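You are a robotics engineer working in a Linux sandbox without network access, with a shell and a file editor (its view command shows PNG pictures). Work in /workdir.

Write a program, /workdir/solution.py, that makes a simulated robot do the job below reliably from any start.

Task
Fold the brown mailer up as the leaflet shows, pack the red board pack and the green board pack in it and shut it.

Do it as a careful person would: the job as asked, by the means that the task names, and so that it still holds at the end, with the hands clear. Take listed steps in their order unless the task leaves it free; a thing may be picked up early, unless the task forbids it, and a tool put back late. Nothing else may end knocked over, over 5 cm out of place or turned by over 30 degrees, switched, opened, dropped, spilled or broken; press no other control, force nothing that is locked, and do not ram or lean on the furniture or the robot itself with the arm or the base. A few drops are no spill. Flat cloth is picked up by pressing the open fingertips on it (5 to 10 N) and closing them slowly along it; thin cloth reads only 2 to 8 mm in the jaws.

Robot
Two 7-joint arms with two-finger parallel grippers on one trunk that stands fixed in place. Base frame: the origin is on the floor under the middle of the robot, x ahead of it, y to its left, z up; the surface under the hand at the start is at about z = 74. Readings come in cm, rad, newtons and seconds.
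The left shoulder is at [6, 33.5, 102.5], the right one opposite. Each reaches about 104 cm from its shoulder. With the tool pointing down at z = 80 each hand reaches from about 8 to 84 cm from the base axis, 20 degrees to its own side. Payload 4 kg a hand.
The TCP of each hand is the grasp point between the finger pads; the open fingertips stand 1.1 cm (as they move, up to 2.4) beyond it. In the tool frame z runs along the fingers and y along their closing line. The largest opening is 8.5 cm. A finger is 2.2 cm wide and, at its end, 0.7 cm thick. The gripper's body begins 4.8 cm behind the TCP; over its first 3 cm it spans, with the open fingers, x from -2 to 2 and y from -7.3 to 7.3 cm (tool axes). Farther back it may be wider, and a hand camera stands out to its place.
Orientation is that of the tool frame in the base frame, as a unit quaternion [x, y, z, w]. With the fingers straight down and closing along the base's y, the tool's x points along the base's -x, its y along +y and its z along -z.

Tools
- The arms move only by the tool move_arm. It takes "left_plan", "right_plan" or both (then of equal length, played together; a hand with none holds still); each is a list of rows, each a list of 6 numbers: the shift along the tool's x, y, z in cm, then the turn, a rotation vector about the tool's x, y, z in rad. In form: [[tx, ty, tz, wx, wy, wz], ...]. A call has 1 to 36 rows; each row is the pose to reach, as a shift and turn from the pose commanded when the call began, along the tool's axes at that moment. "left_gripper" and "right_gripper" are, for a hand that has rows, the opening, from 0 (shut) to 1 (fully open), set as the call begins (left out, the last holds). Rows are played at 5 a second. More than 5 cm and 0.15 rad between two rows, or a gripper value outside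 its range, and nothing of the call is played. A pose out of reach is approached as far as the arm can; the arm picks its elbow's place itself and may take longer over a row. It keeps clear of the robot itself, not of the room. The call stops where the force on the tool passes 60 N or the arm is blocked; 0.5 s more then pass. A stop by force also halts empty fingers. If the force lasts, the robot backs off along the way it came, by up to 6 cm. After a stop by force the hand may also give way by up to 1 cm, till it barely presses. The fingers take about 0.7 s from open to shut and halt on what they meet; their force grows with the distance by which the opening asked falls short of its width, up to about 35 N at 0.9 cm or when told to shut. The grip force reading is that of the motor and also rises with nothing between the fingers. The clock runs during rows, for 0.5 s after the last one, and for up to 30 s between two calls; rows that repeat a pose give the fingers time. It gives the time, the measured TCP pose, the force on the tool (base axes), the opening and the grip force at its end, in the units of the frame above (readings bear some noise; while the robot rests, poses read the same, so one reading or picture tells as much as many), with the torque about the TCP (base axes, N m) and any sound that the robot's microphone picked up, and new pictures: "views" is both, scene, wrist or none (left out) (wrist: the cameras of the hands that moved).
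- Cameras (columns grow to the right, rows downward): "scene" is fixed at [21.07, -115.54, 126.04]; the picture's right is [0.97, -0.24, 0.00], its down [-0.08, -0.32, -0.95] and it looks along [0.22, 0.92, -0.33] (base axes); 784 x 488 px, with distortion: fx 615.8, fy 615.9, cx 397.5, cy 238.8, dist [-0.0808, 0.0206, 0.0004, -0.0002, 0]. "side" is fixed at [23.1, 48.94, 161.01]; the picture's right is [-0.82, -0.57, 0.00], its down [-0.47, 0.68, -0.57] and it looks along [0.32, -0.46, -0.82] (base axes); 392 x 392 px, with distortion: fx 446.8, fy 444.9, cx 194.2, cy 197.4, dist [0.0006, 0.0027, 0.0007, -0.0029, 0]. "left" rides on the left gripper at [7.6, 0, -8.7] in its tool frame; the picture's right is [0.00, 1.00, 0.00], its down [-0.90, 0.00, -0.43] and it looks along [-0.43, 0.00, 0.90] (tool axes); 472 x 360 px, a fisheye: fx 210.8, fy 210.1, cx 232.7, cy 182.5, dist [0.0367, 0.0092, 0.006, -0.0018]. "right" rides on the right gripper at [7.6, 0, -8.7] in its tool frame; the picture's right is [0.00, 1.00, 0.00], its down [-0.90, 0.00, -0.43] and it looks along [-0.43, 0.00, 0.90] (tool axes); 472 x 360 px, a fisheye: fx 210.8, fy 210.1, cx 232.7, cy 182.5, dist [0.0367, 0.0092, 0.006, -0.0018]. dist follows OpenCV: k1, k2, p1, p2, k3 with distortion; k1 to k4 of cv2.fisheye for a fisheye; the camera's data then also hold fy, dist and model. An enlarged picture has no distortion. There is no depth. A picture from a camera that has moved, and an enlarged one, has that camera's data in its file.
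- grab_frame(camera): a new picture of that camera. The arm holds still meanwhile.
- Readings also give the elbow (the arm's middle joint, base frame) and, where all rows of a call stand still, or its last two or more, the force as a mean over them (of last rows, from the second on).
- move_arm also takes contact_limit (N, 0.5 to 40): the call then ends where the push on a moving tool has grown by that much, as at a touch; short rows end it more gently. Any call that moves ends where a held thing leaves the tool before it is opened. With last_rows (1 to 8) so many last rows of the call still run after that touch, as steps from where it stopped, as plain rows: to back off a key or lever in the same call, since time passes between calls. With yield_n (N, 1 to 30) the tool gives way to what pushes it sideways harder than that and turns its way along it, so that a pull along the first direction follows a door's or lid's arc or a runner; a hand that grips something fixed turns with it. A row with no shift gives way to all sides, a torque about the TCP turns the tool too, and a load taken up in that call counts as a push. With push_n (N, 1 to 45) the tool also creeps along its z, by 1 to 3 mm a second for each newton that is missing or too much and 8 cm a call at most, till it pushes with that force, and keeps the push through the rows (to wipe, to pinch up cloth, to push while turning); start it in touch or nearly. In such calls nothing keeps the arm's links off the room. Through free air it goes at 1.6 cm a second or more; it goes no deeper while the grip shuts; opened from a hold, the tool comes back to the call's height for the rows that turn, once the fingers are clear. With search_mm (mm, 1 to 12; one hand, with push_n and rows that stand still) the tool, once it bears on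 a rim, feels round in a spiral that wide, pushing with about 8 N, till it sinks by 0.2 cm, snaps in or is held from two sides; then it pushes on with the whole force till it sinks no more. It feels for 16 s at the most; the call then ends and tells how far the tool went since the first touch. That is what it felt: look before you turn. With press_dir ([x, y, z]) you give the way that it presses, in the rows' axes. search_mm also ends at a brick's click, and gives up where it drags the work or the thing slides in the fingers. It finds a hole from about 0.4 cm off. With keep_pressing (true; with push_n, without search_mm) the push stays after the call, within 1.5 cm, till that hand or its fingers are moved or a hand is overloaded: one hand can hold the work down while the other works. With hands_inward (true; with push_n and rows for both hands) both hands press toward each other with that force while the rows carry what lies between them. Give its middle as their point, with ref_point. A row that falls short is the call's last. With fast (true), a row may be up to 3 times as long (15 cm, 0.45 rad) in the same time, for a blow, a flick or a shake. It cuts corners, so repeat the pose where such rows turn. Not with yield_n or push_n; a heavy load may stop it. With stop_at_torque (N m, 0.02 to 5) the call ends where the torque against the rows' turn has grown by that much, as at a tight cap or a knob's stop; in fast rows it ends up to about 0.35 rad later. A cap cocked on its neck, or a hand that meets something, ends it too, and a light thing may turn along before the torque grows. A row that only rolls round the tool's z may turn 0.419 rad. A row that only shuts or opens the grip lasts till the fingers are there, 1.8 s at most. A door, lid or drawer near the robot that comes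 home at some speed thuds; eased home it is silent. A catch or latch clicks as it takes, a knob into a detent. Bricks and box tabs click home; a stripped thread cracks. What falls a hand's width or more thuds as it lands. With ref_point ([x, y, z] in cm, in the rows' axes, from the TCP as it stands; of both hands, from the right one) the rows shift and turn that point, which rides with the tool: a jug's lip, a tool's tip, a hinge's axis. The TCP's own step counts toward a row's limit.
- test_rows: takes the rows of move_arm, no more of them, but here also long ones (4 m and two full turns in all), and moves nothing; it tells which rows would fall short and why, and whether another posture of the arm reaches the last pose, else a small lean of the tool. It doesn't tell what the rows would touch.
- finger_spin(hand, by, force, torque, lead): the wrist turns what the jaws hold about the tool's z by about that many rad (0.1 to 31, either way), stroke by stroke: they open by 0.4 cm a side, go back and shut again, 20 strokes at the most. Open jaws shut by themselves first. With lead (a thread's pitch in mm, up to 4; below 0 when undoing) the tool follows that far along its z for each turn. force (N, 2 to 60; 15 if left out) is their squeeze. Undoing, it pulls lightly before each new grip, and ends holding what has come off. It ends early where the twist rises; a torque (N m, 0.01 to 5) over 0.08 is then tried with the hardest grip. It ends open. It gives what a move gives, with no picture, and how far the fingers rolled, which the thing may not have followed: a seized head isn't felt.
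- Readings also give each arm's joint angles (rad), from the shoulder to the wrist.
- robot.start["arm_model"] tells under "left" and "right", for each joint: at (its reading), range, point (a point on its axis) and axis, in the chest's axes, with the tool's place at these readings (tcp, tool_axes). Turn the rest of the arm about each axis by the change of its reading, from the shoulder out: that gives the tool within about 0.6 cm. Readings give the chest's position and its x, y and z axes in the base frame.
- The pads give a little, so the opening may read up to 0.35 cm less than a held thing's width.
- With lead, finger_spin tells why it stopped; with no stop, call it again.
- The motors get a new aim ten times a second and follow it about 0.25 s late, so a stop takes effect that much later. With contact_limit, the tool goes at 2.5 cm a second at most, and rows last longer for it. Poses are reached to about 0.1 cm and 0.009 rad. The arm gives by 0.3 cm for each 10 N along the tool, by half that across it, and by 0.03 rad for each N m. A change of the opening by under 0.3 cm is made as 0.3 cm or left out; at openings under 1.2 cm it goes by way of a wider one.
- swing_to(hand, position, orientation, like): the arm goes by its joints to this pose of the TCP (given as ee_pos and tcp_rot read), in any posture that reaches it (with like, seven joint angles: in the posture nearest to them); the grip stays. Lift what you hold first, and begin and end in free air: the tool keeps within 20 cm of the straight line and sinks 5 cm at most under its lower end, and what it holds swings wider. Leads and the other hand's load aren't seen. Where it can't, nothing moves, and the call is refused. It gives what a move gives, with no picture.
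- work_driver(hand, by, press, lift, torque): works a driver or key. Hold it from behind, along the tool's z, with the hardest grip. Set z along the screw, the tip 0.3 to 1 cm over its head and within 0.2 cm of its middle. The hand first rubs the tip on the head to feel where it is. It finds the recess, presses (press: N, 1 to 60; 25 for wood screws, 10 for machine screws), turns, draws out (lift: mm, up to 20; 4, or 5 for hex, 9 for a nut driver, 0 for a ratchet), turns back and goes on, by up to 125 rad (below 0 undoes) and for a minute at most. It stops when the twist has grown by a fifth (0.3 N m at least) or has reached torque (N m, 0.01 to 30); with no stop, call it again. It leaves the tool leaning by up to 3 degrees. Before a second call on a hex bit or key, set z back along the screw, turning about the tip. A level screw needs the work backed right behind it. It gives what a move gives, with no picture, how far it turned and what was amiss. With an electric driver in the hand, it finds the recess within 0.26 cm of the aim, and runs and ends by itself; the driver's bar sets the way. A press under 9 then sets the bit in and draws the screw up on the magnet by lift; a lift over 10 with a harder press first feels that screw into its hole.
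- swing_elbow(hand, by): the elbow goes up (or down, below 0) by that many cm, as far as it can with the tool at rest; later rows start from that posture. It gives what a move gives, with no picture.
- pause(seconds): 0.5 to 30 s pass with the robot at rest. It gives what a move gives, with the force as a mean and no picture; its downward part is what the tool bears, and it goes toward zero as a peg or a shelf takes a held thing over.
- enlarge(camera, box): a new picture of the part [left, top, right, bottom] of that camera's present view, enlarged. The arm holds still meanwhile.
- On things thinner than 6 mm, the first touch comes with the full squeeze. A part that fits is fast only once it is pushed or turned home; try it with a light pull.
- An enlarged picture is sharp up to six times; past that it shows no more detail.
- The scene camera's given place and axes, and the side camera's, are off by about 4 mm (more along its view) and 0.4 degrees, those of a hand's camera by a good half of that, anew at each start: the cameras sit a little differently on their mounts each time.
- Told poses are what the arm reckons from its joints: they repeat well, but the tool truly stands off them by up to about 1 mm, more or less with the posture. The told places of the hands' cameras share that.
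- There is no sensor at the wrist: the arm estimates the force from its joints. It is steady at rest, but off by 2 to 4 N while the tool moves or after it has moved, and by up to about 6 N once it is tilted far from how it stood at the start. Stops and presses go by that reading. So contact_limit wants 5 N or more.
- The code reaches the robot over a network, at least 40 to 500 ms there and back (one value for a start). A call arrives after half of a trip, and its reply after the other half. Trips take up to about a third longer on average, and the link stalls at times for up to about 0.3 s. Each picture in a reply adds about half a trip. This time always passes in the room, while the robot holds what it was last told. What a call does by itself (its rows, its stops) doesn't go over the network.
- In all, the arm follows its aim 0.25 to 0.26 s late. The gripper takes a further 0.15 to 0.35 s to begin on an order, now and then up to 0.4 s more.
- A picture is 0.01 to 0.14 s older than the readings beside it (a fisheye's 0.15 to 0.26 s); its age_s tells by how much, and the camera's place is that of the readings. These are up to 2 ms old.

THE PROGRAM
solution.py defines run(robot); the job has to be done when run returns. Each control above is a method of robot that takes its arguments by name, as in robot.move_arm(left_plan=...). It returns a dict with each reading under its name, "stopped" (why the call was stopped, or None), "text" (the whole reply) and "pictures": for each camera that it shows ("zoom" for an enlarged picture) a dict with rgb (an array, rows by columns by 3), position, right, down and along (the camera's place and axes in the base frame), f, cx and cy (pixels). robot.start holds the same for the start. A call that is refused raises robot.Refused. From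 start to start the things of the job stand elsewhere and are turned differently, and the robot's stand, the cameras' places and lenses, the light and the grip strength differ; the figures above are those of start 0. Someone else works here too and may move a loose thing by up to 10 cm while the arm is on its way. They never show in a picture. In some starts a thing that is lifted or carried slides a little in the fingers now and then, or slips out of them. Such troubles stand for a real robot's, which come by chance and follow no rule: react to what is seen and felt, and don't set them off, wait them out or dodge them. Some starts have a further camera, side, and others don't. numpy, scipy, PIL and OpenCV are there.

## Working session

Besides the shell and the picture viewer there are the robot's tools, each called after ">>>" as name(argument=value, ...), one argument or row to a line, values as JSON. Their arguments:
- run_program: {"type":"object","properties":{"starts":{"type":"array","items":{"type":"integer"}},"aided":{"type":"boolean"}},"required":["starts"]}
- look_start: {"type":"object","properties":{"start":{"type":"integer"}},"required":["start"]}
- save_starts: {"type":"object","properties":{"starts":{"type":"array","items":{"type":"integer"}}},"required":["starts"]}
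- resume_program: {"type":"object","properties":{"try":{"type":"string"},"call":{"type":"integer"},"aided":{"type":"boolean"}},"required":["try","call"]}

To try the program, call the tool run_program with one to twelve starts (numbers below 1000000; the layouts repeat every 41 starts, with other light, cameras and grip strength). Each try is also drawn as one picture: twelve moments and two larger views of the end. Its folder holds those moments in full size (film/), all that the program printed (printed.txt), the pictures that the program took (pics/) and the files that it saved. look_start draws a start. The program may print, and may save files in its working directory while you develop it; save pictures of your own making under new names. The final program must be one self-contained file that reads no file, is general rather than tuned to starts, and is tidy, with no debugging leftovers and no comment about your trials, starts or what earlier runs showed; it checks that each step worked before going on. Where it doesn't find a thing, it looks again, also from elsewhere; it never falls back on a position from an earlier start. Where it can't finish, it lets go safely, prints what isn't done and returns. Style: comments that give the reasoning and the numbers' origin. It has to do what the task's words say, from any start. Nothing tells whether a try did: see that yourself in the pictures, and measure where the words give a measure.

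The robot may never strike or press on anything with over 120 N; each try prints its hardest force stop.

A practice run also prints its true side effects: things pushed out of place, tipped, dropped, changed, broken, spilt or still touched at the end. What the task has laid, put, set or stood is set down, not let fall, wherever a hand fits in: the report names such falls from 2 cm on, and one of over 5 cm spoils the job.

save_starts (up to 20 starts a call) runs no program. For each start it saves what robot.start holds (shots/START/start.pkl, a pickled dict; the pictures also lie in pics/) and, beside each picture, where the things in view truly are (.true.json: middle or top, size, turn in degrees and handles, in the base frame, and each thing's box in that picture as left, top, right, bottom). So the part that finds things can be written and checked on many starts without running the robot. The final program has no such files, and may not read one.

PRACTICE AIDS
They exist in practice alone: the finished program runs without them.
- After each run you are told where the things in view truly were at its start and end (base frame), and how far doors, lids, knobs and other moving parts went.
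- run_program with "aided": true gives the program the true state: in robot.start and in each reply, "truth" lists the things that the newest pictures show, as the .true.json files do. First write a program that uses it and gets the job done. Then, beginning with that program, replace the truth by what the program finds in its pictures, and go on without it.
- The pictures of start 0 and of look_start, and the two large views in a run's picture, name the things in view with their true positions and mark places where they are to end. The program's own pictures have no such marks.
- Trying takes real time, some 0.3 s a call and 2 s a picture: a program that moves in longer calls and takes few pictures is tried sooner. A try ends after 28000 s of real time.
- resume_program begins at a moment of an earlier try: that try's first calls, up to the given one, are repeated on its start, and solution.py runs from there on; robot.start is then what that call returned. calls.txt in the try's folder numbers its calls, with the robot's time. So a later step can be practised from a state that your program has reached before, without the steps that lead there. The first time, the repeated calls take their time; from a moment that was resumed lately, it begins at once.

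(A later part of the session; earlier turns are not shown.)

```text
truly, parts that move: brown mailer right front ear turns from 90 (shut) to 0 (open) degrees: -0 at the start, -26.9 to 154.5 on the way, 89.5 at the end; brown mailer left inner wall turns from 90 (shut) to 0 (open) degrees: 0 at the start, -30 to 101.6 on the way, 88.6 at the end; brown mailer left wall top turns from 90 (shut) to 0 (open) degrees: 0 at the start, -1.4 to 133.5 on the way, 90.9 at the end; brown mailer right inner wall turns from 90 (shut) to 0 (open) degrees: 0 at the start, -30.6 to 101.2 on the way, 88.4 at the end; brown mailer right wall top turns from 90 (shut) to 0 (open) degrees: 0 at the start, 0 to 135.2 on the way, 91.7 at the end; brown mailer front wall turns from 90 (shut) to 0 (open) degrees: 0 at the start, 0 to 148.5 on the way, 89.3 at the end; brown mailer right outer wall turns from 90 (shut) to 0 (open) degrees: -0 at the start, -0.2 to 90.5 on the way, 89.5 at the end; brown mailer left outer wall turns from 90 (shut) to 0 (open) degrees: -0 at the start, -0.2 to 90.5 on the way, 89.4 at the end
The mailer is folded, holds both packs and is shut.

start 12329: the program ran to its end; ended at 883 s after 361 calls; force stops 0; side effects: none; picture: runs/087_start12329/film.png
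truly, at the start (base frame, cm): brown mailer middle [57.8, -6.5, 74.1], turned -125.0 degrees; red board pack middle [63.8, 18.1, 75.0], turned 33.0 degrees; brown mailer inside top [58.1, -6.7, 74.2], turned -125.0 degrees; green board pack middle [55.0, -39.5, 75.0], turned 168.0 degrees; brown mailer right inner wall middle [48.5, -19.9, 74.1], turned to 0.0 degrees (shut 90.0, open 0.0); brown mailer right wall top middle [50.0, -17.8, 74.1], turned to 0.0 degrees (shut 90.0, open 0.0); brown mailer right outer wall middle [51.5, -15.7, 74.1], turned to -0.0 degrees (shut 90.0, open 0.0); brown mailer right back ear middle [58.0, -19.9, 74.1], turned to 0.0 degrees (shut 90.0, open 0.0); brown mailer right front ear middle [45.1, -11.1, 74.1], turned to -0.0 degrees (shut 90.0, open 0.0); brown mailer left front ear middle [57.7, 7.0, 74.1], turned to -0.0 degrees (shut 90.0, open 0.0); brown mailer front wall middle [51.3, -2.0, 74.1], turned to 0.0 degrees (shut 90.0, open 0.0); brown mailer right lid wing middle [65.5, -23.6, 74.1], turned to 0.0 degrees (shut 90.0, open 0.0); brown mailer back wall middle [64.4, -11.0, 74.1], turned to -0.0 degrees (shut 90.0, open 0.0); brown mailer left outer wall middle [64.2, 2.8, 74.1], turned to -0.0 degrees (shut 90.0, open 0.0); brown mailer left wall top middle [65.7, 4.9, 74.1], turned to 0.0 degrees (shut 90.0, open 0.0); brown mailer left inner wall middle [67.1, 7.0, 74.1], turned to 0.0 degrees (shut 90.0, open 0.0)
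truly, at the end (base frame, cm): brown mailer middle [54.6, -1.3, 74.1], turned 89.0 degrees; red board pack middle [55.1, 2.3, 75.2], turned 89.0 degrees; brown mailer inside top [54.2, -1.3, 74.2], turned 89.0 degrees; green board pack middle [54.9, -4.5, 75.2], turned 89.0 degrees; brown mailer left wall top middle [54.4, -9.9, 78.8], turned to 91.2 degrees (shut 90.0, open 0.0); brown mailer left outer wall middle [54.4, -10.1, 76.5], turned to 89.4 degrees (shut 90.0, open 0.0); brown mailer left back ear middle [51.3, -9.8, 76.2], turned to 89.5 degrees (shut 90.0, open 0.0); brown mailer right wall top middle [54.8, 7.3, 78.8], turned to 91.5 degrees (shut 90.0, open 0.0); brown mailer left lid wing middle [54.6, -9.3, 76.9], turned to 89.9 degrees (shut 90.0, open 0.0); brown mailer left inner wall middle [54.4, -9.7, 76.5], turned to 88.5 degrees (shut 90.0, open 0.0); brown mailer left front ear middle [57.6, -10.0, 76.3], turned to 89.5 degrees (shut 90.0, open 0.0); brown mailer right back ear middle [51.7, 7.4, 76.2], turned to 89.5 degrees (shut 90.0, open 0.0); brown mailer right outer wall middle [54.8, 7.6, 76.5], turned to 89.5 degrees (shut 90.0, open 0.0); brown mailer right lid wing middle [55.0, 6.8, 76.9], turned to 87.3 degrees (shut 90.0, open 0.0); brown mailer right inner wall middle [54.8, 7.1, 76.5], turned to 88.8 degrees (shut 90.0, open 0.0); brown mailer right front ear middle [58.0, 7.2, 76.3], turned to 89.5 degrees (shut 90.0, open 0.0)
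truly, parts that move: brown mailer right inner wall turns from 90 (shut) to 0 (open) degrees: 0 at the start, -31.7 to 104.4 on the way, 88.8 at the end; brown mailer right wall top turns from 90 (shut) to 0 (open) degrees: 0 at the start, 0 to 139.1 on the way, 91.5 at the end; brown mailer right outer wall turns from 90 (shut) to 0 (open) degrees: -0 at the start, -0 to 90.5 on the way, 89.5 at the end; brown mailer right back ear turns from 90 (shut) to 0 (open) degrees: 0 at the start, -23 to 152.6 on the way, 89.5 at the end; brown mailer right front ear turns from 90 (shut) to 0 (open) degrees: -0 at the start, -25.9 to 154.1 on the way, 89.5 at the end; brown mailer left front ear turns from 90 (shut) to 0 (open) degrees: -0 at the start, -25.9 to 156 on the way, 89.5 at the end; brown mailer front wall turns from 90 (shut) to 0 (open) degrees: 0 at the start, 0 to 148.1 on the way, 89.3 at the end; brown mailer right lid wing turns from 90 (shut) to 0 (open) degrees: 0 at the start, 0 to 153.2 on the way, 87.3 at the end
The mailer is folded, holds both packs and is shut.
```

```bash
cd /workdir; ./steps 87; ./both 87
```

```text
12302: 8 3 4 17 32 23 | 18 19 28 22 40 34 24 32 17 17 17 = 11
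12313: 8 3 4 19 3 18 3 33 25 | 19 19 28 22 41 34 24 32 18 17 17 = 11
12323: 8 3 4 17 32 23 16 | 18 19 28 22 41 35 24 32 17 19 18 = 11
12325: 8 3 4 11 16 33 29 23 | 18 19 28 28 34 35 24 32 17 17 17 = 11
12327: 8 3 4 11 3 31 | 18 19 28 22 41 35 24 31 17 17 17 = 11
12329: 8 3 4 17 3 32 23 | 18 19 22 28 34 42 25 32 17 17 17 = 11
12331: 8 3 4 17 16 32 36 23 | 18 19 28 28 34 34 24 32 17 17 17 = 11
12333: 8 3 4 17 32 23 | 18 19 22 28 36 40 24 32 17 17 17 = 11
12335: 8 3 4 17 3 32 | 19 19 22 28 34 41 24 32 18 17 17 = 11
12336: 8 3 4 17 3 16 3 15 35 23 | 18 19 22 28 35 40 25 32 17 17 17 = 11
12339: 8 3 4 17 32 30 23 | 18 19 28 28 34 34 24 32 17 17 17 = 11
8226: 8 3 4 17 16 29 23 | 19 19 22 28 34 42 24 32 17 17 17 = 11
```

View /workdir/pics/both87.png

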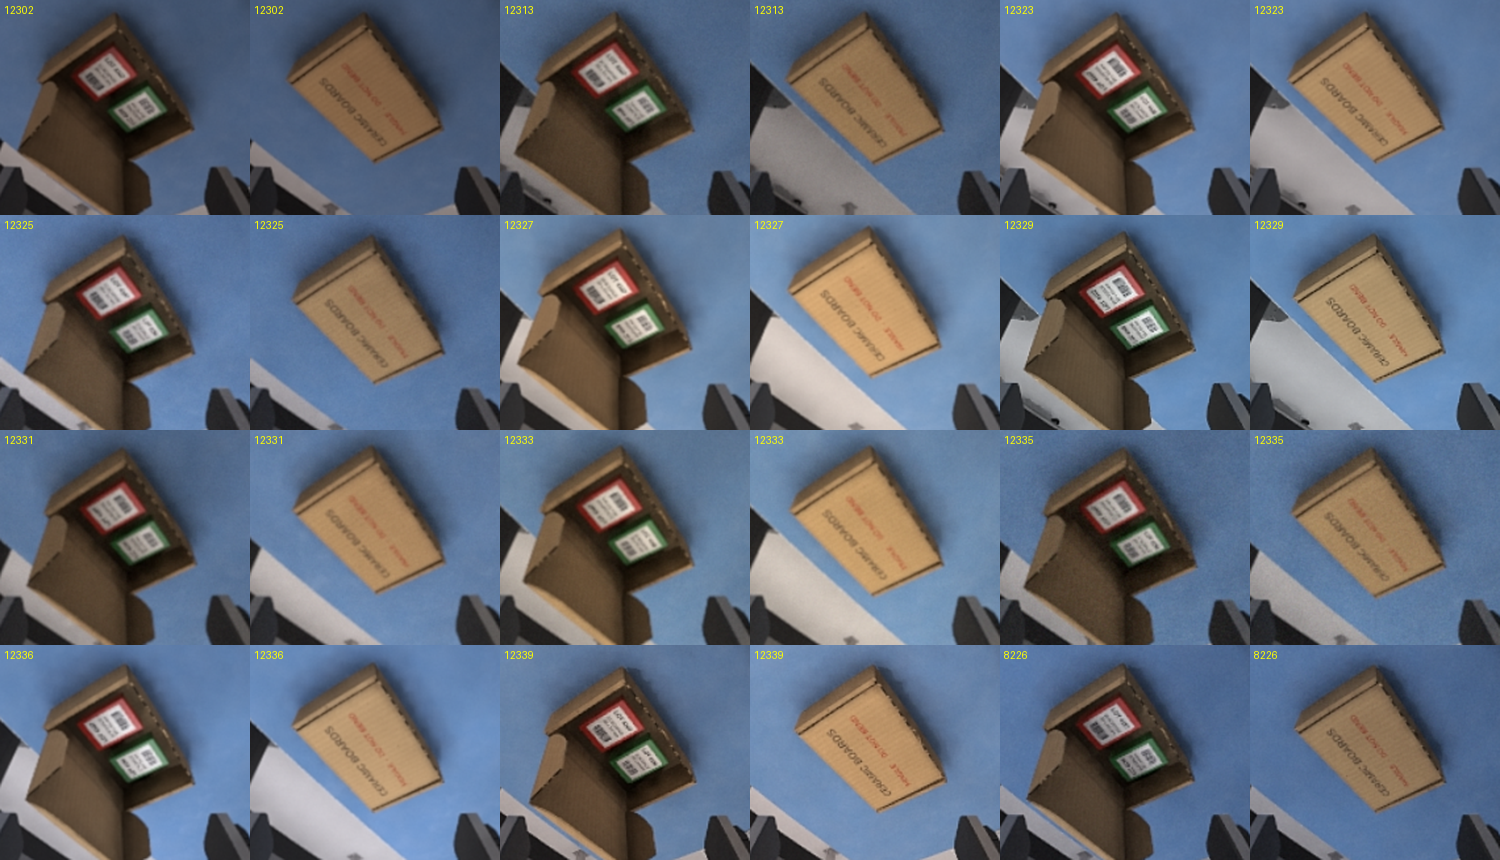

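```bash
cd /workdir && cmp solution.py /tmp/solution_087.py && echo same && wc -l solution.py && grep -n -i -E "truth|open\(|pickle|imwrite|\.save\(|debug|trial|earlier run|start [0-9]" solution.py | head -20; python -m pyflakes solution.py 2>&1 | head
```

```text
same
1735 solution.py
python3.13: No module named pyflakes
```

```bash
cd /workdir && sed -n 1,140p solution.py
```

```text
"""Folds the brown mailer as its leaflet shows, packs the two board packs in it and shuts it.

The flat blank is first turned to where both hands can work on it, with its lid toward the robot. Then
come the leaflet's steps: front and back wall, the four ears, the right and the left double wall, the
lid's wings and its tuck flap. The packs go in, and the lid is shut. After every step the hand cameras
measure the mailer's place and its creases anew, and a step that has not taken is done again.

Units are cm, degrees and newtons. The mailer's own frame stands on the table under the middle of its
base, with u toward its right side and v toward the lid; s = 1 names that side and s = -1 the other.
With the lid toward the robot, the mailer's right side lies under the robot's left hand.
"""
import itertools
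import re
from collections import Counter, namedtuple
from functools import partial

import cv2
import numpy as np
from scipy import ndimage
from scipy.spatial.distance import cdist
from scipy.spatial.transform import Rotation as Rot

HANDS = ('left', 'right')
OTHER = {'left': 'right', 'right': 'left'}
SIDE = {'left': 1, 'right': -1}
HAND_AT = {1: 'left', -1: 'right'}
# Each arm reaches inward by about 30 degrees, so the middle of its last joint's range lies at this spin.
MID_SPIN = {'left': -30, 'right': 30}
FULL_OPEN = 8.5
TIP = 2.4  # the shut fingertips stand this far beyond the TCP
HALF_FINGER = 1.1  # half a finger's width
MAX_ROWS = 36
TABLE = 74.0
UP = np.array([0.0, 0.0, 1.0])


class Trouble(Exception):
    """A step cannot go on as planned."""


# ------------------------------------------------------------------------------------------------ geometry

def unit(v):
    v = np.asarray(v, float)
    return v / np.linalg.norm(v)


def sin(deg):
    return np.sin(np.radians(deg))


def cos(deg):
    return np.cos(np.radians(deg))


def wrap(deg, middle=0.0):
    return (deg - middle + 180) % 360 - 180 + middle


def bearing(v):
    return np.degrees(np.arctan2(v[1], v[0]))


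def heading(deg):
    return np.array([cos(deg), sin(deg)])


def turn(axis, deg):
    return Rot.from_rotvec(unit(axis) * np.radians(deg)).as_matrix()


def attitude(lean, spin):
    """Tool axes. From fingers-down with the camera toward the bearing `spin`, the hand's body is leant
    along the level vector `lean`, whose length is the angle."""
    tilt = Rot.from_rotvec(np.radians([-lean[1], lean[0], 0])).as_matrix()
    return tilt @ turn(UP, spin) @ np.diag([1.0, -1.0, -1.0])


def lean_and_spin(axes, hand):
    """The inverse of attitude, with the spin counted within the range of that hand's last joint."""
    back = -axes[:, 2]
    lean = heading(bearing(back)) * np.degrees(np.arccos(np.clip(back[2], -1, 1)))
    camera = Rot.from_rotvec(np.radians([lean[1], -lean[0], 0])).apply(axes[:, 0])
    return np.append(lean, wrap(bearing(camera), MID_SPIN[hand]))


def between(hand, start, end, t):
    """The pose (TCP, tool axes) at the share t of the way. The hand spins the way round that its last
    joint allows, which need not be the shorter one."""
    a = (1 - t) * lean_and_spin(start[1], hand) + t * lean_and_spin(end[1], hand)
    return (1 - t) * start[0] + t * end[0], attitude(a[:2], a[2])


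def raised(pose, by):
    return pose[0] + by * UP, pose[1]


def at_least(pose, height):
    """The pose, raised if its TCP is less than this high over the table."""
    return raised(pose, max(0, TABLE + height - pose[0][2]))


def backed(pose, by):
    """The pose drawn back along the fingers."""
    return pose[0] - by * pose[1][:, 2], pose[1]


def tip_length(opening):
    """How far the fingertips stand beyond the TCP: they swing on links, from 1.1 cm open to 2.4 cm shut."""
    return np.sqrt(5.75**2 - (opening / 2 - 0.55)**2) - 3.3


def fingertip(opening, which, x=0):
    """The inner edge of the tip of the finger on the tool's +y or -y side, in tool axes."""
    return [x, opening / 2 * which, tip_length(opening)]


class Frame:
    """A level frame: its origin and the bearing of its first axis."""

    def __init__(self, origin, yaw):
        self.origin, self.yaw, self.axes = np.array(origin, float), yaw, turn(UP, yaw)

    def at(self, local):
        return self.origin + np.asarray(local, float) @ self.axes.T

    def local(self, point):
        return (np.asarray(point, float) - self.origin) @ self.axes

    def sub(self, origin, yaw):
        return Frame(self.at(origin), self.yaw + yaw)

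    def pose(self, place, lean, spin, point=(0, 0, TIP), slant=0):
        """The tool pose that puts `point` (tool axes; the shut fingertips if left out) at `place`.
        `slant` turns the hand on about its closing line, which leaves the pads facing as they do."""
        axes = self.axes @ attitude(lean, spin) @ turn([0, 1, 0], slant)
        return self.at(place) - axes @ np.asarray(point, float), axes


TABLETOP = Frame([0, 0, TABLE], 0)
```

>>> run_program(
  starts=[12301,12303,12304,12306,12307,12308,12312,12314,12321,12322,12330,12337],
)

```text
start 12301: the program ran to its end; ended at 774 s after 363 calls; force stops 0; side effects: none; picture: runs/088_start12301/film.png
truly, at the start (base frame, cm): brown mailer middle [64.9, -6.5, 74.1], turned 79.0 degrees; red board pack middle [77.1, 14.2, 75.0], turned -142.0 degrees; brown mailer inside top [64.5, -6.4, 74.2], turned 79.0 degrees; green board pack middle [62.4, -39.3, 75.0], turned 122.0 degrees; brown mailer left back ear middle [55.0, -15.8, 74.1], turned to 0.0 degrees (shut 90.0, open 0.0); brown mailer left lid wing middle [47.2, -12.9, 74.1], turned to 0.0 degrees (shut 90.0, open 0.0); brown mailer left inner wall middle [61.7, -22.5, 74.1], turned to 0.0 degrees (shut 90.0, open 0.0); brown mailer left wall top middle [62.1, -20.0, 74.1], turned to 0.0 degrees (shut 90.0, open 0.0); brown mailer left outer wall middle [62.7, -17.5, 74.1], turned to -0.0 degrees (shut 90.0, open 0.0); brown mailer lid middle [49.4, -3.4, 74.1], turned to -0.0 degrees (shut 90.0, open 0.0); brown mailer back wall middle [57.0, -4.9, 74.1], turned to -0.0 degrees (shut 90.0, open 0.0); brown mailer left front ear middle [70.3, -18.8, 74.1], turned to -0.0 degrees (shut 90.0, open 0.0);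 brown mailer tuck flap middle [42.0, -1.9, 74.1], turned to -0.0 degrees (shut 90.0, open 0.0); locating pin middle [64.5, 70.7, 76.6], turned 90.0 degrees; pin holder middle [64.5, 68.0, 74.8], turned -90.0 degrees; locating pin middle [64.5, 75.2, 76.6], turned 90.0 degrees
truly, at the end (base frame, cm): brown mailer middle [54.8, -1.2, 74.1], turned 89.0 degrees; red board pack middle [55.2, 2.4, 75.2], turned -91.0 degrees; green board pack middle [55.1, -4.5, 75.2], turned 89.0 degrees; brown mailer left wall top middle [54.6, -9.8, 78.8], turned to 89.9 degrees (shut 90.0, open 0.0); brown mailer right wall top middle [54.9, 7.5, 78.8], turned to 91.9 degrees (shut 90.0, open 0.0); brown mailer left back ear middle [51.5, -9.7, 76.2], turned to 89.5 degrees (shut 90.0, open 0.0); brown mailer left outer wall middle [54.6, -10.0, 76.5], turned to 89.4 degrees (shut 90.0, open 0.0); brown mailer left lid wing middle [54.8, -9.2, 76.9], turned to 88.6 degrees (shut 90.0, open 0.0); brown mailer left inner wall middle [54.6, -9.5, 76.5], turned to 89.3 degrees (shut 90.0, open 0.0); brown mailer left front ear middle [57.8, -9.8, 76.3], turned to 89.5 degrees (shut 90.0, open 0.0); brown mailer right outer wall middle [54.9, 7.7, 76.5], turned to 89.5 degrees (shut 90.0, open 0.0); brown mailer right lid wing middle [55.1, 6.9, 76.9], turned to 87.4 degrees (shut 90.0, open 0.0); brown mailer right inner wall middle [54.9, 7.2, 76.5], turned to 88.4 degrees (shut 90.0, open 0.0); brown mailer right front ear middle [58.1, 7.4, 76.3], turned to 89.5 degrees (shut 90.0, open 0.0); brown mailer lid middle [54.7, -1.2, 78.6], turned to 91.2 degrees (shut 90.0, open 0.0); brown mailer back wall middle [49.2, -1.1, 76.4], turned to 91.0 degrees (shut 90.0, open 0.0)
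truly, parts that move: brown mailer left back ear turns from 90 (shut) to 0 (open) degrees: 0 at the start, -18.1 to 153.8 on the way, 89.5 at the end; brown mailer left lid wing turns from 90 (shut) to 0 (open) degrees: 0 at the start, 0 to 153.5 on the way, 88.6 at the end; brown mailer left inner wall turns from 90 (shut) to 0 (open) degrees: 0 at the start, -23.2 to 104.1 on the way, 89.3 at the end; brown mailer left wall top turns from 90 (shut) to 0 (open) degrees: 0 at the start, 0 to 130.8 on the way, 89.9 at the end; brown mailer left outer wall turns from 90 (shut) to 0 (open) degrees: -0 at the start, -0.2 to 90.5 on the way, 89.4 at the end; brown mailer lid turns from 90 (shut) to 0 (open) degrees: -0 at the start, -15.3 to 91.2 on the way, 91.2 at the end; brown mailer back wall turns from 90 (shut) to 0 (open) degrees: -0 at the start, -0.5 to 148.5 on the way, 91 at the end; brown mailer left front ear turns from 90 (shut) to 0 (open) degrees: -0 at the start, -27.7 to 155 on the way, 89.5 at the end
The mailer is folded, holds both packs and is shut.

start 12303: the program ran to its end; ended at 739 s after 333 calls; force stops 0; side effects: none; picture: runs/088_start12303/film.png
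truly, at the start (base frame, cm): brown mailer middle [44.7, 15.9, 74.1], turned 128.0 degrees; red board pack middle [48.9, 41.7, 75.0], turned 162.0 degrees; brown mailer inside top [44.4, 15.6, 74.2], turned 128.0 degrees; green board pack middle [53.3, -26.9, 75.0], turned 165.0 degrees; brown mailer right front ear middle [44.0, 29.4, 74.1], turned to -0.0 degrees (shut 90.0, open 0.0); brown mailer front wall middle [50.9, 20.8, 74.1], turned to 0.0 degrees (shut 90.0, open 0.0); brown mailer right outer wall middle [37.8, 24.7, 74.1], turned to 0.0 degrees (shut 90.0, open 0.0); brown mailer right wall top middle [36.2, 26.7, 74.1], turned to 0.0 degrees (shut 90.0, open 0.0); brown mailer right inner wall middle [34.6, 28.7, 74.1], turned to 0.0 degrees (shut 90.0, open 0.0); brown mailer left lid wing middle [38.1, -1.7, 74.1], turned to 0.0 degrees (shut 90.0, open 0.0); brown mailer left back ear middle [45.4, 2.4, 74.1], turned to 0.0 degrees (shut 90.0, open 0.0); brown mailer lid middle [32.3, 6.1, 74.1], turned to -0.0 degrees (shut 90.0, open 0.0); brown mailer tuck flap middle [26.4, 1.5, 74.1], turned to -0.0 degrees (shut 90.0, open 0.0); brown mailer left front ear middle [57.6, 12.1, 74.1], turned to -0.0 degrees (shut 90.0, open 0.0); brown mailer back wall middle [38.4, 10.9, 74.1], turned to -0.0 degrees (shut 90.0, open 0.0); brown mailer right back ear middle [31.7, 19.7, 74.1], turned to 0.0 degrees (shut 90.0, open 0.0)
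truly, at the end (base frame, cm): brown mailer middle [50.7, 0.8, 74.1], turned 91.0 degrees; brown mailer inside top [50.3, 0.8, 74.2], turned 91.0 degrees; green board pack middle [51.0, -2.5, 75.2], turned 91.0 degrees; brown mailer right wall top middle [50.6, 9.4, 78.8], turned to 91.8 degrees (shut 90.0, open 0.0); brown mailer left wall top middle [50.8, -7.8, 78.8], turned to 90.6 degrees (shut 90.0, open 0.0); brown mailer right outer wall middle [50.6, 9.7, 76.5], turned to 89.5 degrees (shut 90.0, open 0.0); brown mailer right lid wing middle [50.8, 8.9, 76.9], turned to 88.1 degrees (shut 90.0, open 0.0); brown mailer right inner wall middle [50.6, 9.2, 76.5], turned to 88.6 degrees (shut 90.0, open 0.0); brown mailer right back ear middle [47.5, 9.4, 76.2], turned to 89.5 degrees (shut 90.0, open 0.0); brown mailer right front ear middle [53.8, 9.5, 76.3], turned to 89.5 degrees (shut 90.0, open 0.0); brown mailer left outer wall middle [50.8, -8.0, 76.5], turned to 89.4 degrees (shut 90.0, open 0.0); brown mailer left lid wing middle [51.0, -7.2, 76.9], turned to 88.1 degrees (shut 90.0, open 0.0); brown mailer left inner wall middle [50.8, -7.6, 76.5], turned to 89.1 degrees (shut 90.0, open 0.0); brown mailer left back ear middle [47.7, -7.8, 76.2], turned to 89.5 degrees (shut 90.0, open 0.0); brown mailer left front ear middle [54.0, -7.8, 76.3], turned to 89.5 degrees (shut 90.0, open 0.0); brown mailer lid middle [50.7, 0.8, 78.6], turned to 91.0 degrees (shut 90.0, open 0.0)
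truly, parts that move: brown mailer right front ear turns from 90 (shut) to 0 (open) degrees: -0 at the start, -27.1 to 157.9 on the way, 89.5 at the end; brown mailer front wall turns from 90 (shut) to 0 (open) degrees: 0 at the start, 0 to 148.6 on the way, 89.3 at the end; brown mailer right outer wall turns from 90 (shut) to 0 (open) degrees: 0 at the start, -0.2 to 90.5 on the way, 89.5 at the end; brown mailer right wall top turns from 90 (shut) to 0 (open) degrees: 0 at the start, 0 to 134.3 on the way, 91.8 at the end; brown mailer right inner wall turns from 90 (shut) to 0 (open) degrees: 0 at the start, -32 to 105.4 on the way, 88.6 at the end; brown mailer left lid wing turns from 90 (shut) to 0 (open) degrees: 0 at the start, -1.1 to 153.5 on the way, 88.1 at the end; brown mailer left back ear turns from 90 (shut) to 0 (open) degrees: 0 at the start, -21.1 to 154.8 on the way, 89.5 at the end; brown mailer lid turns from 90 (shut) to 0 (open) degrees: -0 at the start, -14.3 to 91 on the way, 91 at the end
The mailer is folded, holds both packs and is shut.

start 12304: the program ran to its end; ended at 690 s after 335 calls; force stops 0; side effects: none; picture: runs/088_start12304/film.png
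truly, at the start (base frame, cm): brown mailer middle [54.8, -3.5, 74.1], turned -48.0 degrees; red board pack middle [50.2, 26.5, 75.0], turned 130.0 degrees; brown mailer inside top [55.1, -3.3, 74.2], turned -48.0 degrees; green board pack middle [63.3, -35.5, 75.0], turned 46.0 degrees; brown mailer left back ear middle [53.2, 9.9, 74.1], turned to 0.0 degrees (shut 90.0, open 0.0); brown mailer left lid wing middle [60.1, 14.4, 74.1], turned to 0.0 degrees (shut 90.0, open 0.0); brown mailer left wall top middle [45.5, 6.7, 74.1], turned to 0.0 degrees (shut 90.0, open 0.0); brown mailer left inner wall middle [43.8, 8.6, 74.1], turned to 0.0 degrees (shut 90.0, open 0.0); brown mailer left outer wall middle [47.3, 4.8, 74.1], turned to -0.0 degrees (shut 90.0, open 0.0); brown mailer back wall middle [60.7, 1.8, 74.1], turned to -0.0 degrees (shut 90.0, open 0.0); brown mailer lid middle [66.5, 7.1, 74.1], turned to -0.0 degrees (shut 90.0, open 0.0); brown mailer left front ear middle [41.6, -0.6, 74.1], turned to -0.0 degrees (shut 90.0, open 0.0); brown mailer tuck flap middle [72.1, 12.1, 74.1], turned to -0.0 degrees (shut 90.0, open 0.0); brown mailer right front ear middle [56.4, -16.9, 74.1], turned to -0.0 degrees (shut 90.0, open 0.0); brown mailer front wall middle [48.9, -8.9, 74.1], turned to 0.0 degrees (shut 90.0, open 0.0); brown mailer right lid wing middle [73.2, 0.0, 74.1], turned to 0.0 degrees (shut 90.0, open 0.0)
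truly, at the end (base frame, cm): brown mailer middle [50.8, 0.9, 74.1], turned 92.0 degrees; red board pack middle [51.0, 4.6, 75.2], turned 92.0 degrees; brown mailer inside top [50.4, 0.8, 74.2], turned 92.0 degrees; brown mailer right wall top middle [50.5, 9.5, 78.8], turned to 91.3 degrees (shut 90.0, open 0.0); brown mailer left wall top middle [51.1, -7.8, 78.8], turned to 91.6 degrees (shut 90.0, open 0.0); brown mailer right outer wall middle [50.5, 9.7, 76.5], turned to 89.5 degrees (shut 90.0, open 0.0); brown mailer right lid wing middle [50.7, 8.9, 76.9], turned to 87.5 degrees (shut 90.0, open 0.0); brown mailer right inner wall middle [50.5, 9.2, 76.5], turned to 88.9 degrees (shut 90.0, open 0.0); brown mailer right front ear middle [53.7, 9.6, 76.3], turned to 89.5 degrees (shut 90.0, open 0.0); brown mailer right back ear middle [47.4, 9.4, 76.2], turned to 89.5 degrees (shut 90.0, open 0.0); brown mailer left outer wall middle [51.1, -8.0, 76.5], turned to 89.4 degrees (shut 90.0, open 0.0); brown mailer left lid wing middle [51.2, -7.2, 76.9], turned to 87.9 degrees (shut 90.0, open 0.0); brown mailer left back ear middle [47.9, -7.8, 76.2], turned to 89.5 degrees (shut 90.0, open 0.0); brown mailer left inner wall middle [51.0, -7.5, 76.5], turned to 88.3 degrees (shut 90.0, open 0.0); brown mailer left front ear middle [54.3, -7.6, 76.3], turned to 89.5 degrees (shut 90.0, open 0.0); brown mailer lid middle [50.8, 0.9, 78.6], turned to 91.1 degrees (shut 90.0, open 0.0)
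truly, parts that move: brown mailer left back ear turns from 90 (shut) to 0 (open) degrees: 0 at the start, -21.6 to 156 on the way, 89.5 at the end; brown mailer left lid wing turns from 90 (shut) to 0 (open) degrees: 0 at the start, 0 to 150.8 on the way, 87.9 at the end; brown mailer left wall top turns from 90 (shut) to 0 (open) degrees: 0 at the start, 0 to 135.9 on the way, 91.6 at the end; brown mailer left inner wall turns from 90 (shut) to 0 (open) degrees: 0 at the start, -33.5 to 102.4 on the way, 88.3 at the end; brown mailer left outer wall turns from 90 (shut) to 0 (open) degrees: -0 at the start, -0 to 90.5 on the way, 89.4 at the end; brown mailer back wall turns from 90 (shut) to 0 (open) degrees: -0 at the start, -0.5 to 149.8 on the way, 90.3 at the end; brown mailer lid turns from 90 (shut) to 0 (open) degrees: -0 at the start, -15.9 to 91.1 on the way, 91.1 at the end; brown mailer left front ear turns from 90 (shut) to 0 (open) degrees: -0 at the start, -27.4 to 156.3 on the way, 89.5 at the end
The mailer is folded, holds both packs and is shut.

start 12306: the program ran to its end; ended at 736 s after 344 calls; force stops 0; side effects: none; picture: runs/088_start12306/film.png
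truly, at the start (base frame, cm): brown mailer middle [58.7, 3.5, 74.1], turned -169.0 degrees; red board pack middle [64.1, 26.2, 75.0], turned -66.0 degrees; brown mailer inside top [58.8, 3.2, 74.2], turned -169.0 degrees; green board pack middle [66.8, -28.7, 75.0], turned -40.0 degrees; brown mailer right lid wing middle [52.2, -14.1, 74.1], turned to 0.0 degrees (shut 90.0, open 0.0); brown mailer tuck flap middle [63.1, -19.3, 74.1], turned to -0.0 degrees (shut 90.0, open 0.0); brown mailer lid middle [61.7, -12.0, 74.1], turned to -0.0 degrees (shut 90.0, open 0.0); brown mailer right back ear middle [49.4, -6.2, 74.1], turned to 0.0 degrees (shut 90.0, open 0.0); brown mailer right front ear middle [46.4, 9.1, 74.1], turned to -0.0 degrees (shut 90.0, open 0.0); brown mailer back wall middle [60.2, -4.3, 74.1], turned to -0.0 degrees (shut 90.0, open 0.0); brown mailer front wall middle [57.2, 11.3, 74.1], turned to 0.0 degrees (shut 90.0, open 0.0); brown mailer right wall top middle [45.2, 0.9, 74.1], turned to -0.0 degrees (shut 90.0, open 0.0); brown mailer right outer wall middle [47.7, 1.4, 74.1], turned to -0.0 degrees (shut 90.0, open 0.0); brown mailer right inner wall middle [42.7, 0.4, 74.1], turned to -0.0 degrees (shut 90.0, open 0.0); brown mailer left lid wing middle [71.3, -10.4, 74.1], turned to 0.0 degrees (shut 90.0, open 0.0); brown mailer left back ear middle [71.0, -2.0, 74.1], turned to 0.0 degrees (shut 90.0, open 0.0)
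truly, at the end (base frame, cm): brown mailer middle [54.4, -1.2, 74.1], turned 88.0 degrees; red board pack middle [54.7, 2.5, 75.2], turned -90.0 degrees; brown mailer inside top [54.0, -1.2, 74.2], turned 88.0 degrees; green board pack middle [54.8, -4.5, 75.2], turned -92.0 degrees; brown mailer left wall top middle [54.1, -9.8, 78.8], turned to 90.6 degrees (shut 90.0, open 0.0); brown mailer left outer wall middle [54.1, -10.0, 76.5], turned to 89.4 degrees (shut 90.0, open 0.0); brown mailer left back ear middle [51.0, -9.7, 76.2], turned to 89.5 degrees (shut 90.0, open 0.0); brown mailer right wall top middle [54.7, 7.4, 78.8], turned to 91.2 degrees (shut 90.0, open 0.0); brown mailer left lid wing middle [54.3, -9.2, 76.9], turned to 87.9 degrees (shut 90.0, open 0.0); brown mailer left inner wall middle [54.1, -9.5, 76.5], turned to 89.2 degrees (shut 90.0, open 0.0); brown mailer left front ear middle [57.3, -9.9, 76.3], turned to 89.5 degrees (shut 90.0, open 0.0); brown mailer right back ear middle [51.6, 7.5, 76.2], turned to 89.5 degrees (shut 90.0, open 0.0); brown mailer right outer wall middle [54.7, 7.7, 76.5], turned to 89.5 degrees (shut 90.0, open 0.0); brown mailer right lid wing middle [54.9, 6.9, 76.9], turned to 87.3 degrees (shut 90.0, open 0.0); brown mailer right inner wall middle [54.7, 7.2, 76.5], turned to 89.1 degrees (shut 90.0, open 0.0); brown mailer right front ear middle [57.9, 7.3, 76.3], turned to 89.5 degrees (shut 90.0, open 0.0)
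truly, parts that move: brown mailer right lid wing turns from 90 (shut) to 0 (open) degrees: 0 at the start, 0 to 148.8 on the way, 87.3 at the end; brown mailer tuck flap turns from 90 (shut) to 0 (open) degrees: -0 at the start, -5.6 to 112.4 on the way, 88.3 at the end; brown mailer lid turns from 90 (shut) to 0 (open) degrees: -0 at the start, -14.7 to 91.2 on the way, 91.2 at the end; brown mailer right back ear turns from 90 (shut) to 0 (open) degrees: 0 at the start, -15.9 to 153.5 on the way, 89.5 at the end; brown mailer right front ear turns from 90 (shut) to 0 (open) degrees: -0 at the start, -27.7 to 155.8 on the way, 89.5 at the end; brown mailer back wall turns from 90 (shut) to 0 (open) degrees: -0 at the start, -0.1 to 147.7 on the way, 90.3 at the end; brown mailer front wall turns from 90 (shut) to 0 (open) degrees: 0 at the start, 0 to 149.6 on the way, 89.4 at the end; brown mailer right wall top turns from 90 (shut) to 0 (open) degrees: -0 at the start, -2.4 to 134.2 on the way, 91.2 at the end
The mailer is folded, holds both packs and is shut.

start 12307: the program ran to its end; ended at 889 s after 390 calls; force stops 0; side effects: none; picture: runs/088_start12307/film.png
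truly, at the start (base frame, cm): brown mailer middle [57.5, 12.3, 74.1], turned -146.0 degrees; red board pack middle [69.8, 32.1, 75.0], turned -114.0 degrees; brown mailer inside top [57.8, 11.9, 74.2], turned -146.0 degrees; green board pack middle [46.4, -14.9, 75.0], turned 30.0 degrees; brown mailer left front ear middle [62.3, 24.9, 74.1], turned to -0.0 degrees (shut 90.0, open 0.0); brown mailer right back ear middle [52.8, -0.4, 74.1], turned to 0.0 degrees (shut 90.0, open 0.0); brown mailer right inner wall middle [44.0, 3.1, 74.1], turned to 0.0 degrees (shut 90.0, open 0.0); brown mailer front wall middle [53.1, 18.8, 74.1], turned to 0.0 degrees (shut 90.0, open 0.0); brown mailer right wall top middle [46.1, 4.6, 74.1], turned to 0.0 degrees (shut 90.0, open 0.0); brown mailer right lid wing middle [58.5, -6.5, 74.1], turned to 0.0 degrees (shut 90.0, open 0.0); brown mailer right outer wall middle [48.3, 6.0, 74.1], turned to -0.0 degrees (shut 90.0, open 0.0); brown mailer right front ear middle [44.1, 12.6, 74.1], turned to -0.0 degrees (shut 90.0, open 0.0); brown mailer left outer wall middle [66.8, 18.5, 74.1], turned to -0.0 degrees (shut 90.0, open 0.0); brown mailer back wall middle [62.0, 5.7, 74.1], turned to -0.0 degrees (shut 90.0, open 0.0); brown mailer left wall top middle [69.0, 20.0, 74.1], turned to 0.0 degrees (shut 90.0, open 0.0); brown mailer left inner wall middle [71.1, 21.4, 74.1], turned to 0.0 degrees (shut 90.0, open 0.0)
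truly, at the end (base frame, cm): brown mailer middle [50.9, -0.6, 74.1], turned 89.0 degrees; red board pack middle [51.3, 3.2, 75.2], turned -91.0 degrees; brown mailer inside top [50.5, -0.6, 74.2], turned 89.0 degrees; green board pack middle [51.2, -3.7, 75.2], turned 89.0 degrees; brown mailer left wall top middle [50.8, -9.2, 78.8], turned to 90.8 degrees (shut 90.0, open 0.0); brown mailer right wall top middle [51.1, 8.1, 78.8], turned to 90.7 degrees (shut 90.0, open 0.0); brown mailer left outer wall middle [50.8, -9.4, 76.5], turned to 89.4 degrees (shut 90.0, open 0.0); brown mailer left lid wing middle [51.0, -8.6, 76.9], turned to 87.8 degrees (shut 90.0, open 0.0); brown mailer left inner wall middle [50.9, -8.9, 76.5], turned to 89.1 degrees (shut 90.0, open 0.0); brown mailer left back ear middle [47.7, -9.1, 76.2], turned to 89.5 degrees (shut 90.0, open 0.0); brown mailer left front ear middle [54.0, -9.2, 76.3], turned to 89.5 degrees (shut 90.0, open 0.0); brown mailer right outer wall middle [51.1, 8.3, 76.5], turned to 89.5 degrees (shut 90.0, open 0.0); brown mailer right lid wing middle [51.2, 7.5, 76.9], turned to 87.3 degrees (shut 90.0, open 0.0); brown mailer right inner wall middle [51.0, 7.8, 76.5], turned to 89.7 degrees (shut 90.0, open 0.0); brown mailer right back ear middle [47.9, 8.1, 76.2], turned to 89.5 degrees (shut 90.0, open 0.0); brown mailer right front ear middle [54.3, 8.0, 76.3], turned to 89.5 degrees (shut 90.0, open 0.0)
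truly, parts that move: brown mailer left front ear turns from 90 (shut) to 0 (open) degrees: -0 at the start, -27.7 to 157 on the way, 89.5 at the end; brown mailer right back ear turns from 90 (shut) to 0 (open) degrees: 0 at the start, -25.6 to 153.7 on the way, 89.5 at the end; brown mailer right inner wall turns from 90 (shut) to 0 (open) degrees: 0 at the start, -28 to 105.6 on the way, 89.7 at the end; brown mailer front wall turns from 90 (shut) to 0 (open) degrees: 0 at the start, 0 to 149.6 on the way, 89.4 at the end; brown mailer right wall top turns from 90 (shut) to 0 (open) degrees: 0 at the start, 0 to 135.5 on the way, 90.7 at the end; brown mailer right lid wing turns from 90 (shut) to 0 (open) degrees: 0 at the start, -1.2 to 151 on the way, 87.3 at the end; brown mailer right outer wall turns from 90 (shut) to 0 (open) degrees: -0 at the start, -0.2 to 90.5 on the way, 89.5 at the end; brown mailer right front ear turns from 90 (shut) to 0 (open) degrees: -0 at the start, -27.7 to 154.7 on the way, 89.5 at the end
The mailer is folded, holds both packs and is shut.

start 12308: the program ran to its end; ended at 771 s after 363 calls; force stops 0; side effects: none; picture: runs/088_start12308/film.png
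truly, at the start (base frame, cm): brown mailer middle [58.7, 16.3, 74.1], turned -160.0 degrees; red board pack middle [55.4, 45.5, 75.0], turned -176.0 degrees; brown mailer inside top [58.9, 15.9, 74.2], turned -160.0 degrees; green board pack middle [59.5, -19.6, 75.0], turned -82.0 degrees; brown mailer front wall middle [56.0, 23.7, 74.1], turned to 0.0 degrees (shut 90.0, open 0.0); brown mailer right front ear middle [45.7, 19.9, 74.1], turned to -0.0 degrees (shut 90.0, open 0.0); brown mailer left front ear middle [66.4, 27.4, 74.1], turned to -0.0 degrees (shut 90.0, open 0.0); brown mailer right outer wall middle [48.2, 12.5, 74.1], turned to -0.0 degrees (shut 90.0, open 0.0); brown mailer left outer wall middle [69.3, 20.1, 74.1], turned to -0.0 degrees (shut 90.0, open 0.0); brown mailer right wall top middle [45.8, 11.6, 74.1], turned to 0.0 degrees (shut 90.0, open 0.0); brown mailer right inner wall middle [43.4, 10.7, 74.1], turned to 0.0 degrees (shut 90.0, open 0.0); brown mailer left wall top middle [71.7, 21.0, 74.1], turned to 0.0 degrees (shut 90.0, open 0.0); brown mailer right back ear middle [51.0, 5.2, 74.1], turned to 0.0 degrees (shut 90.0, open 0.0); brown mailer left inner wall middle [74.1, 21.8, 74.1], turned to 0.0 degrees (shut 90.0, open 0.0); brown mailer right lid wing middle [55.1, -2.1, 74.1], turned to 0.0 degrees (shut 90.0, open 0.0); brown mailer back wall middle [61.5, 8.8, 74.1], turned to -0.0 degrees (shut 90.0, open 0.0)
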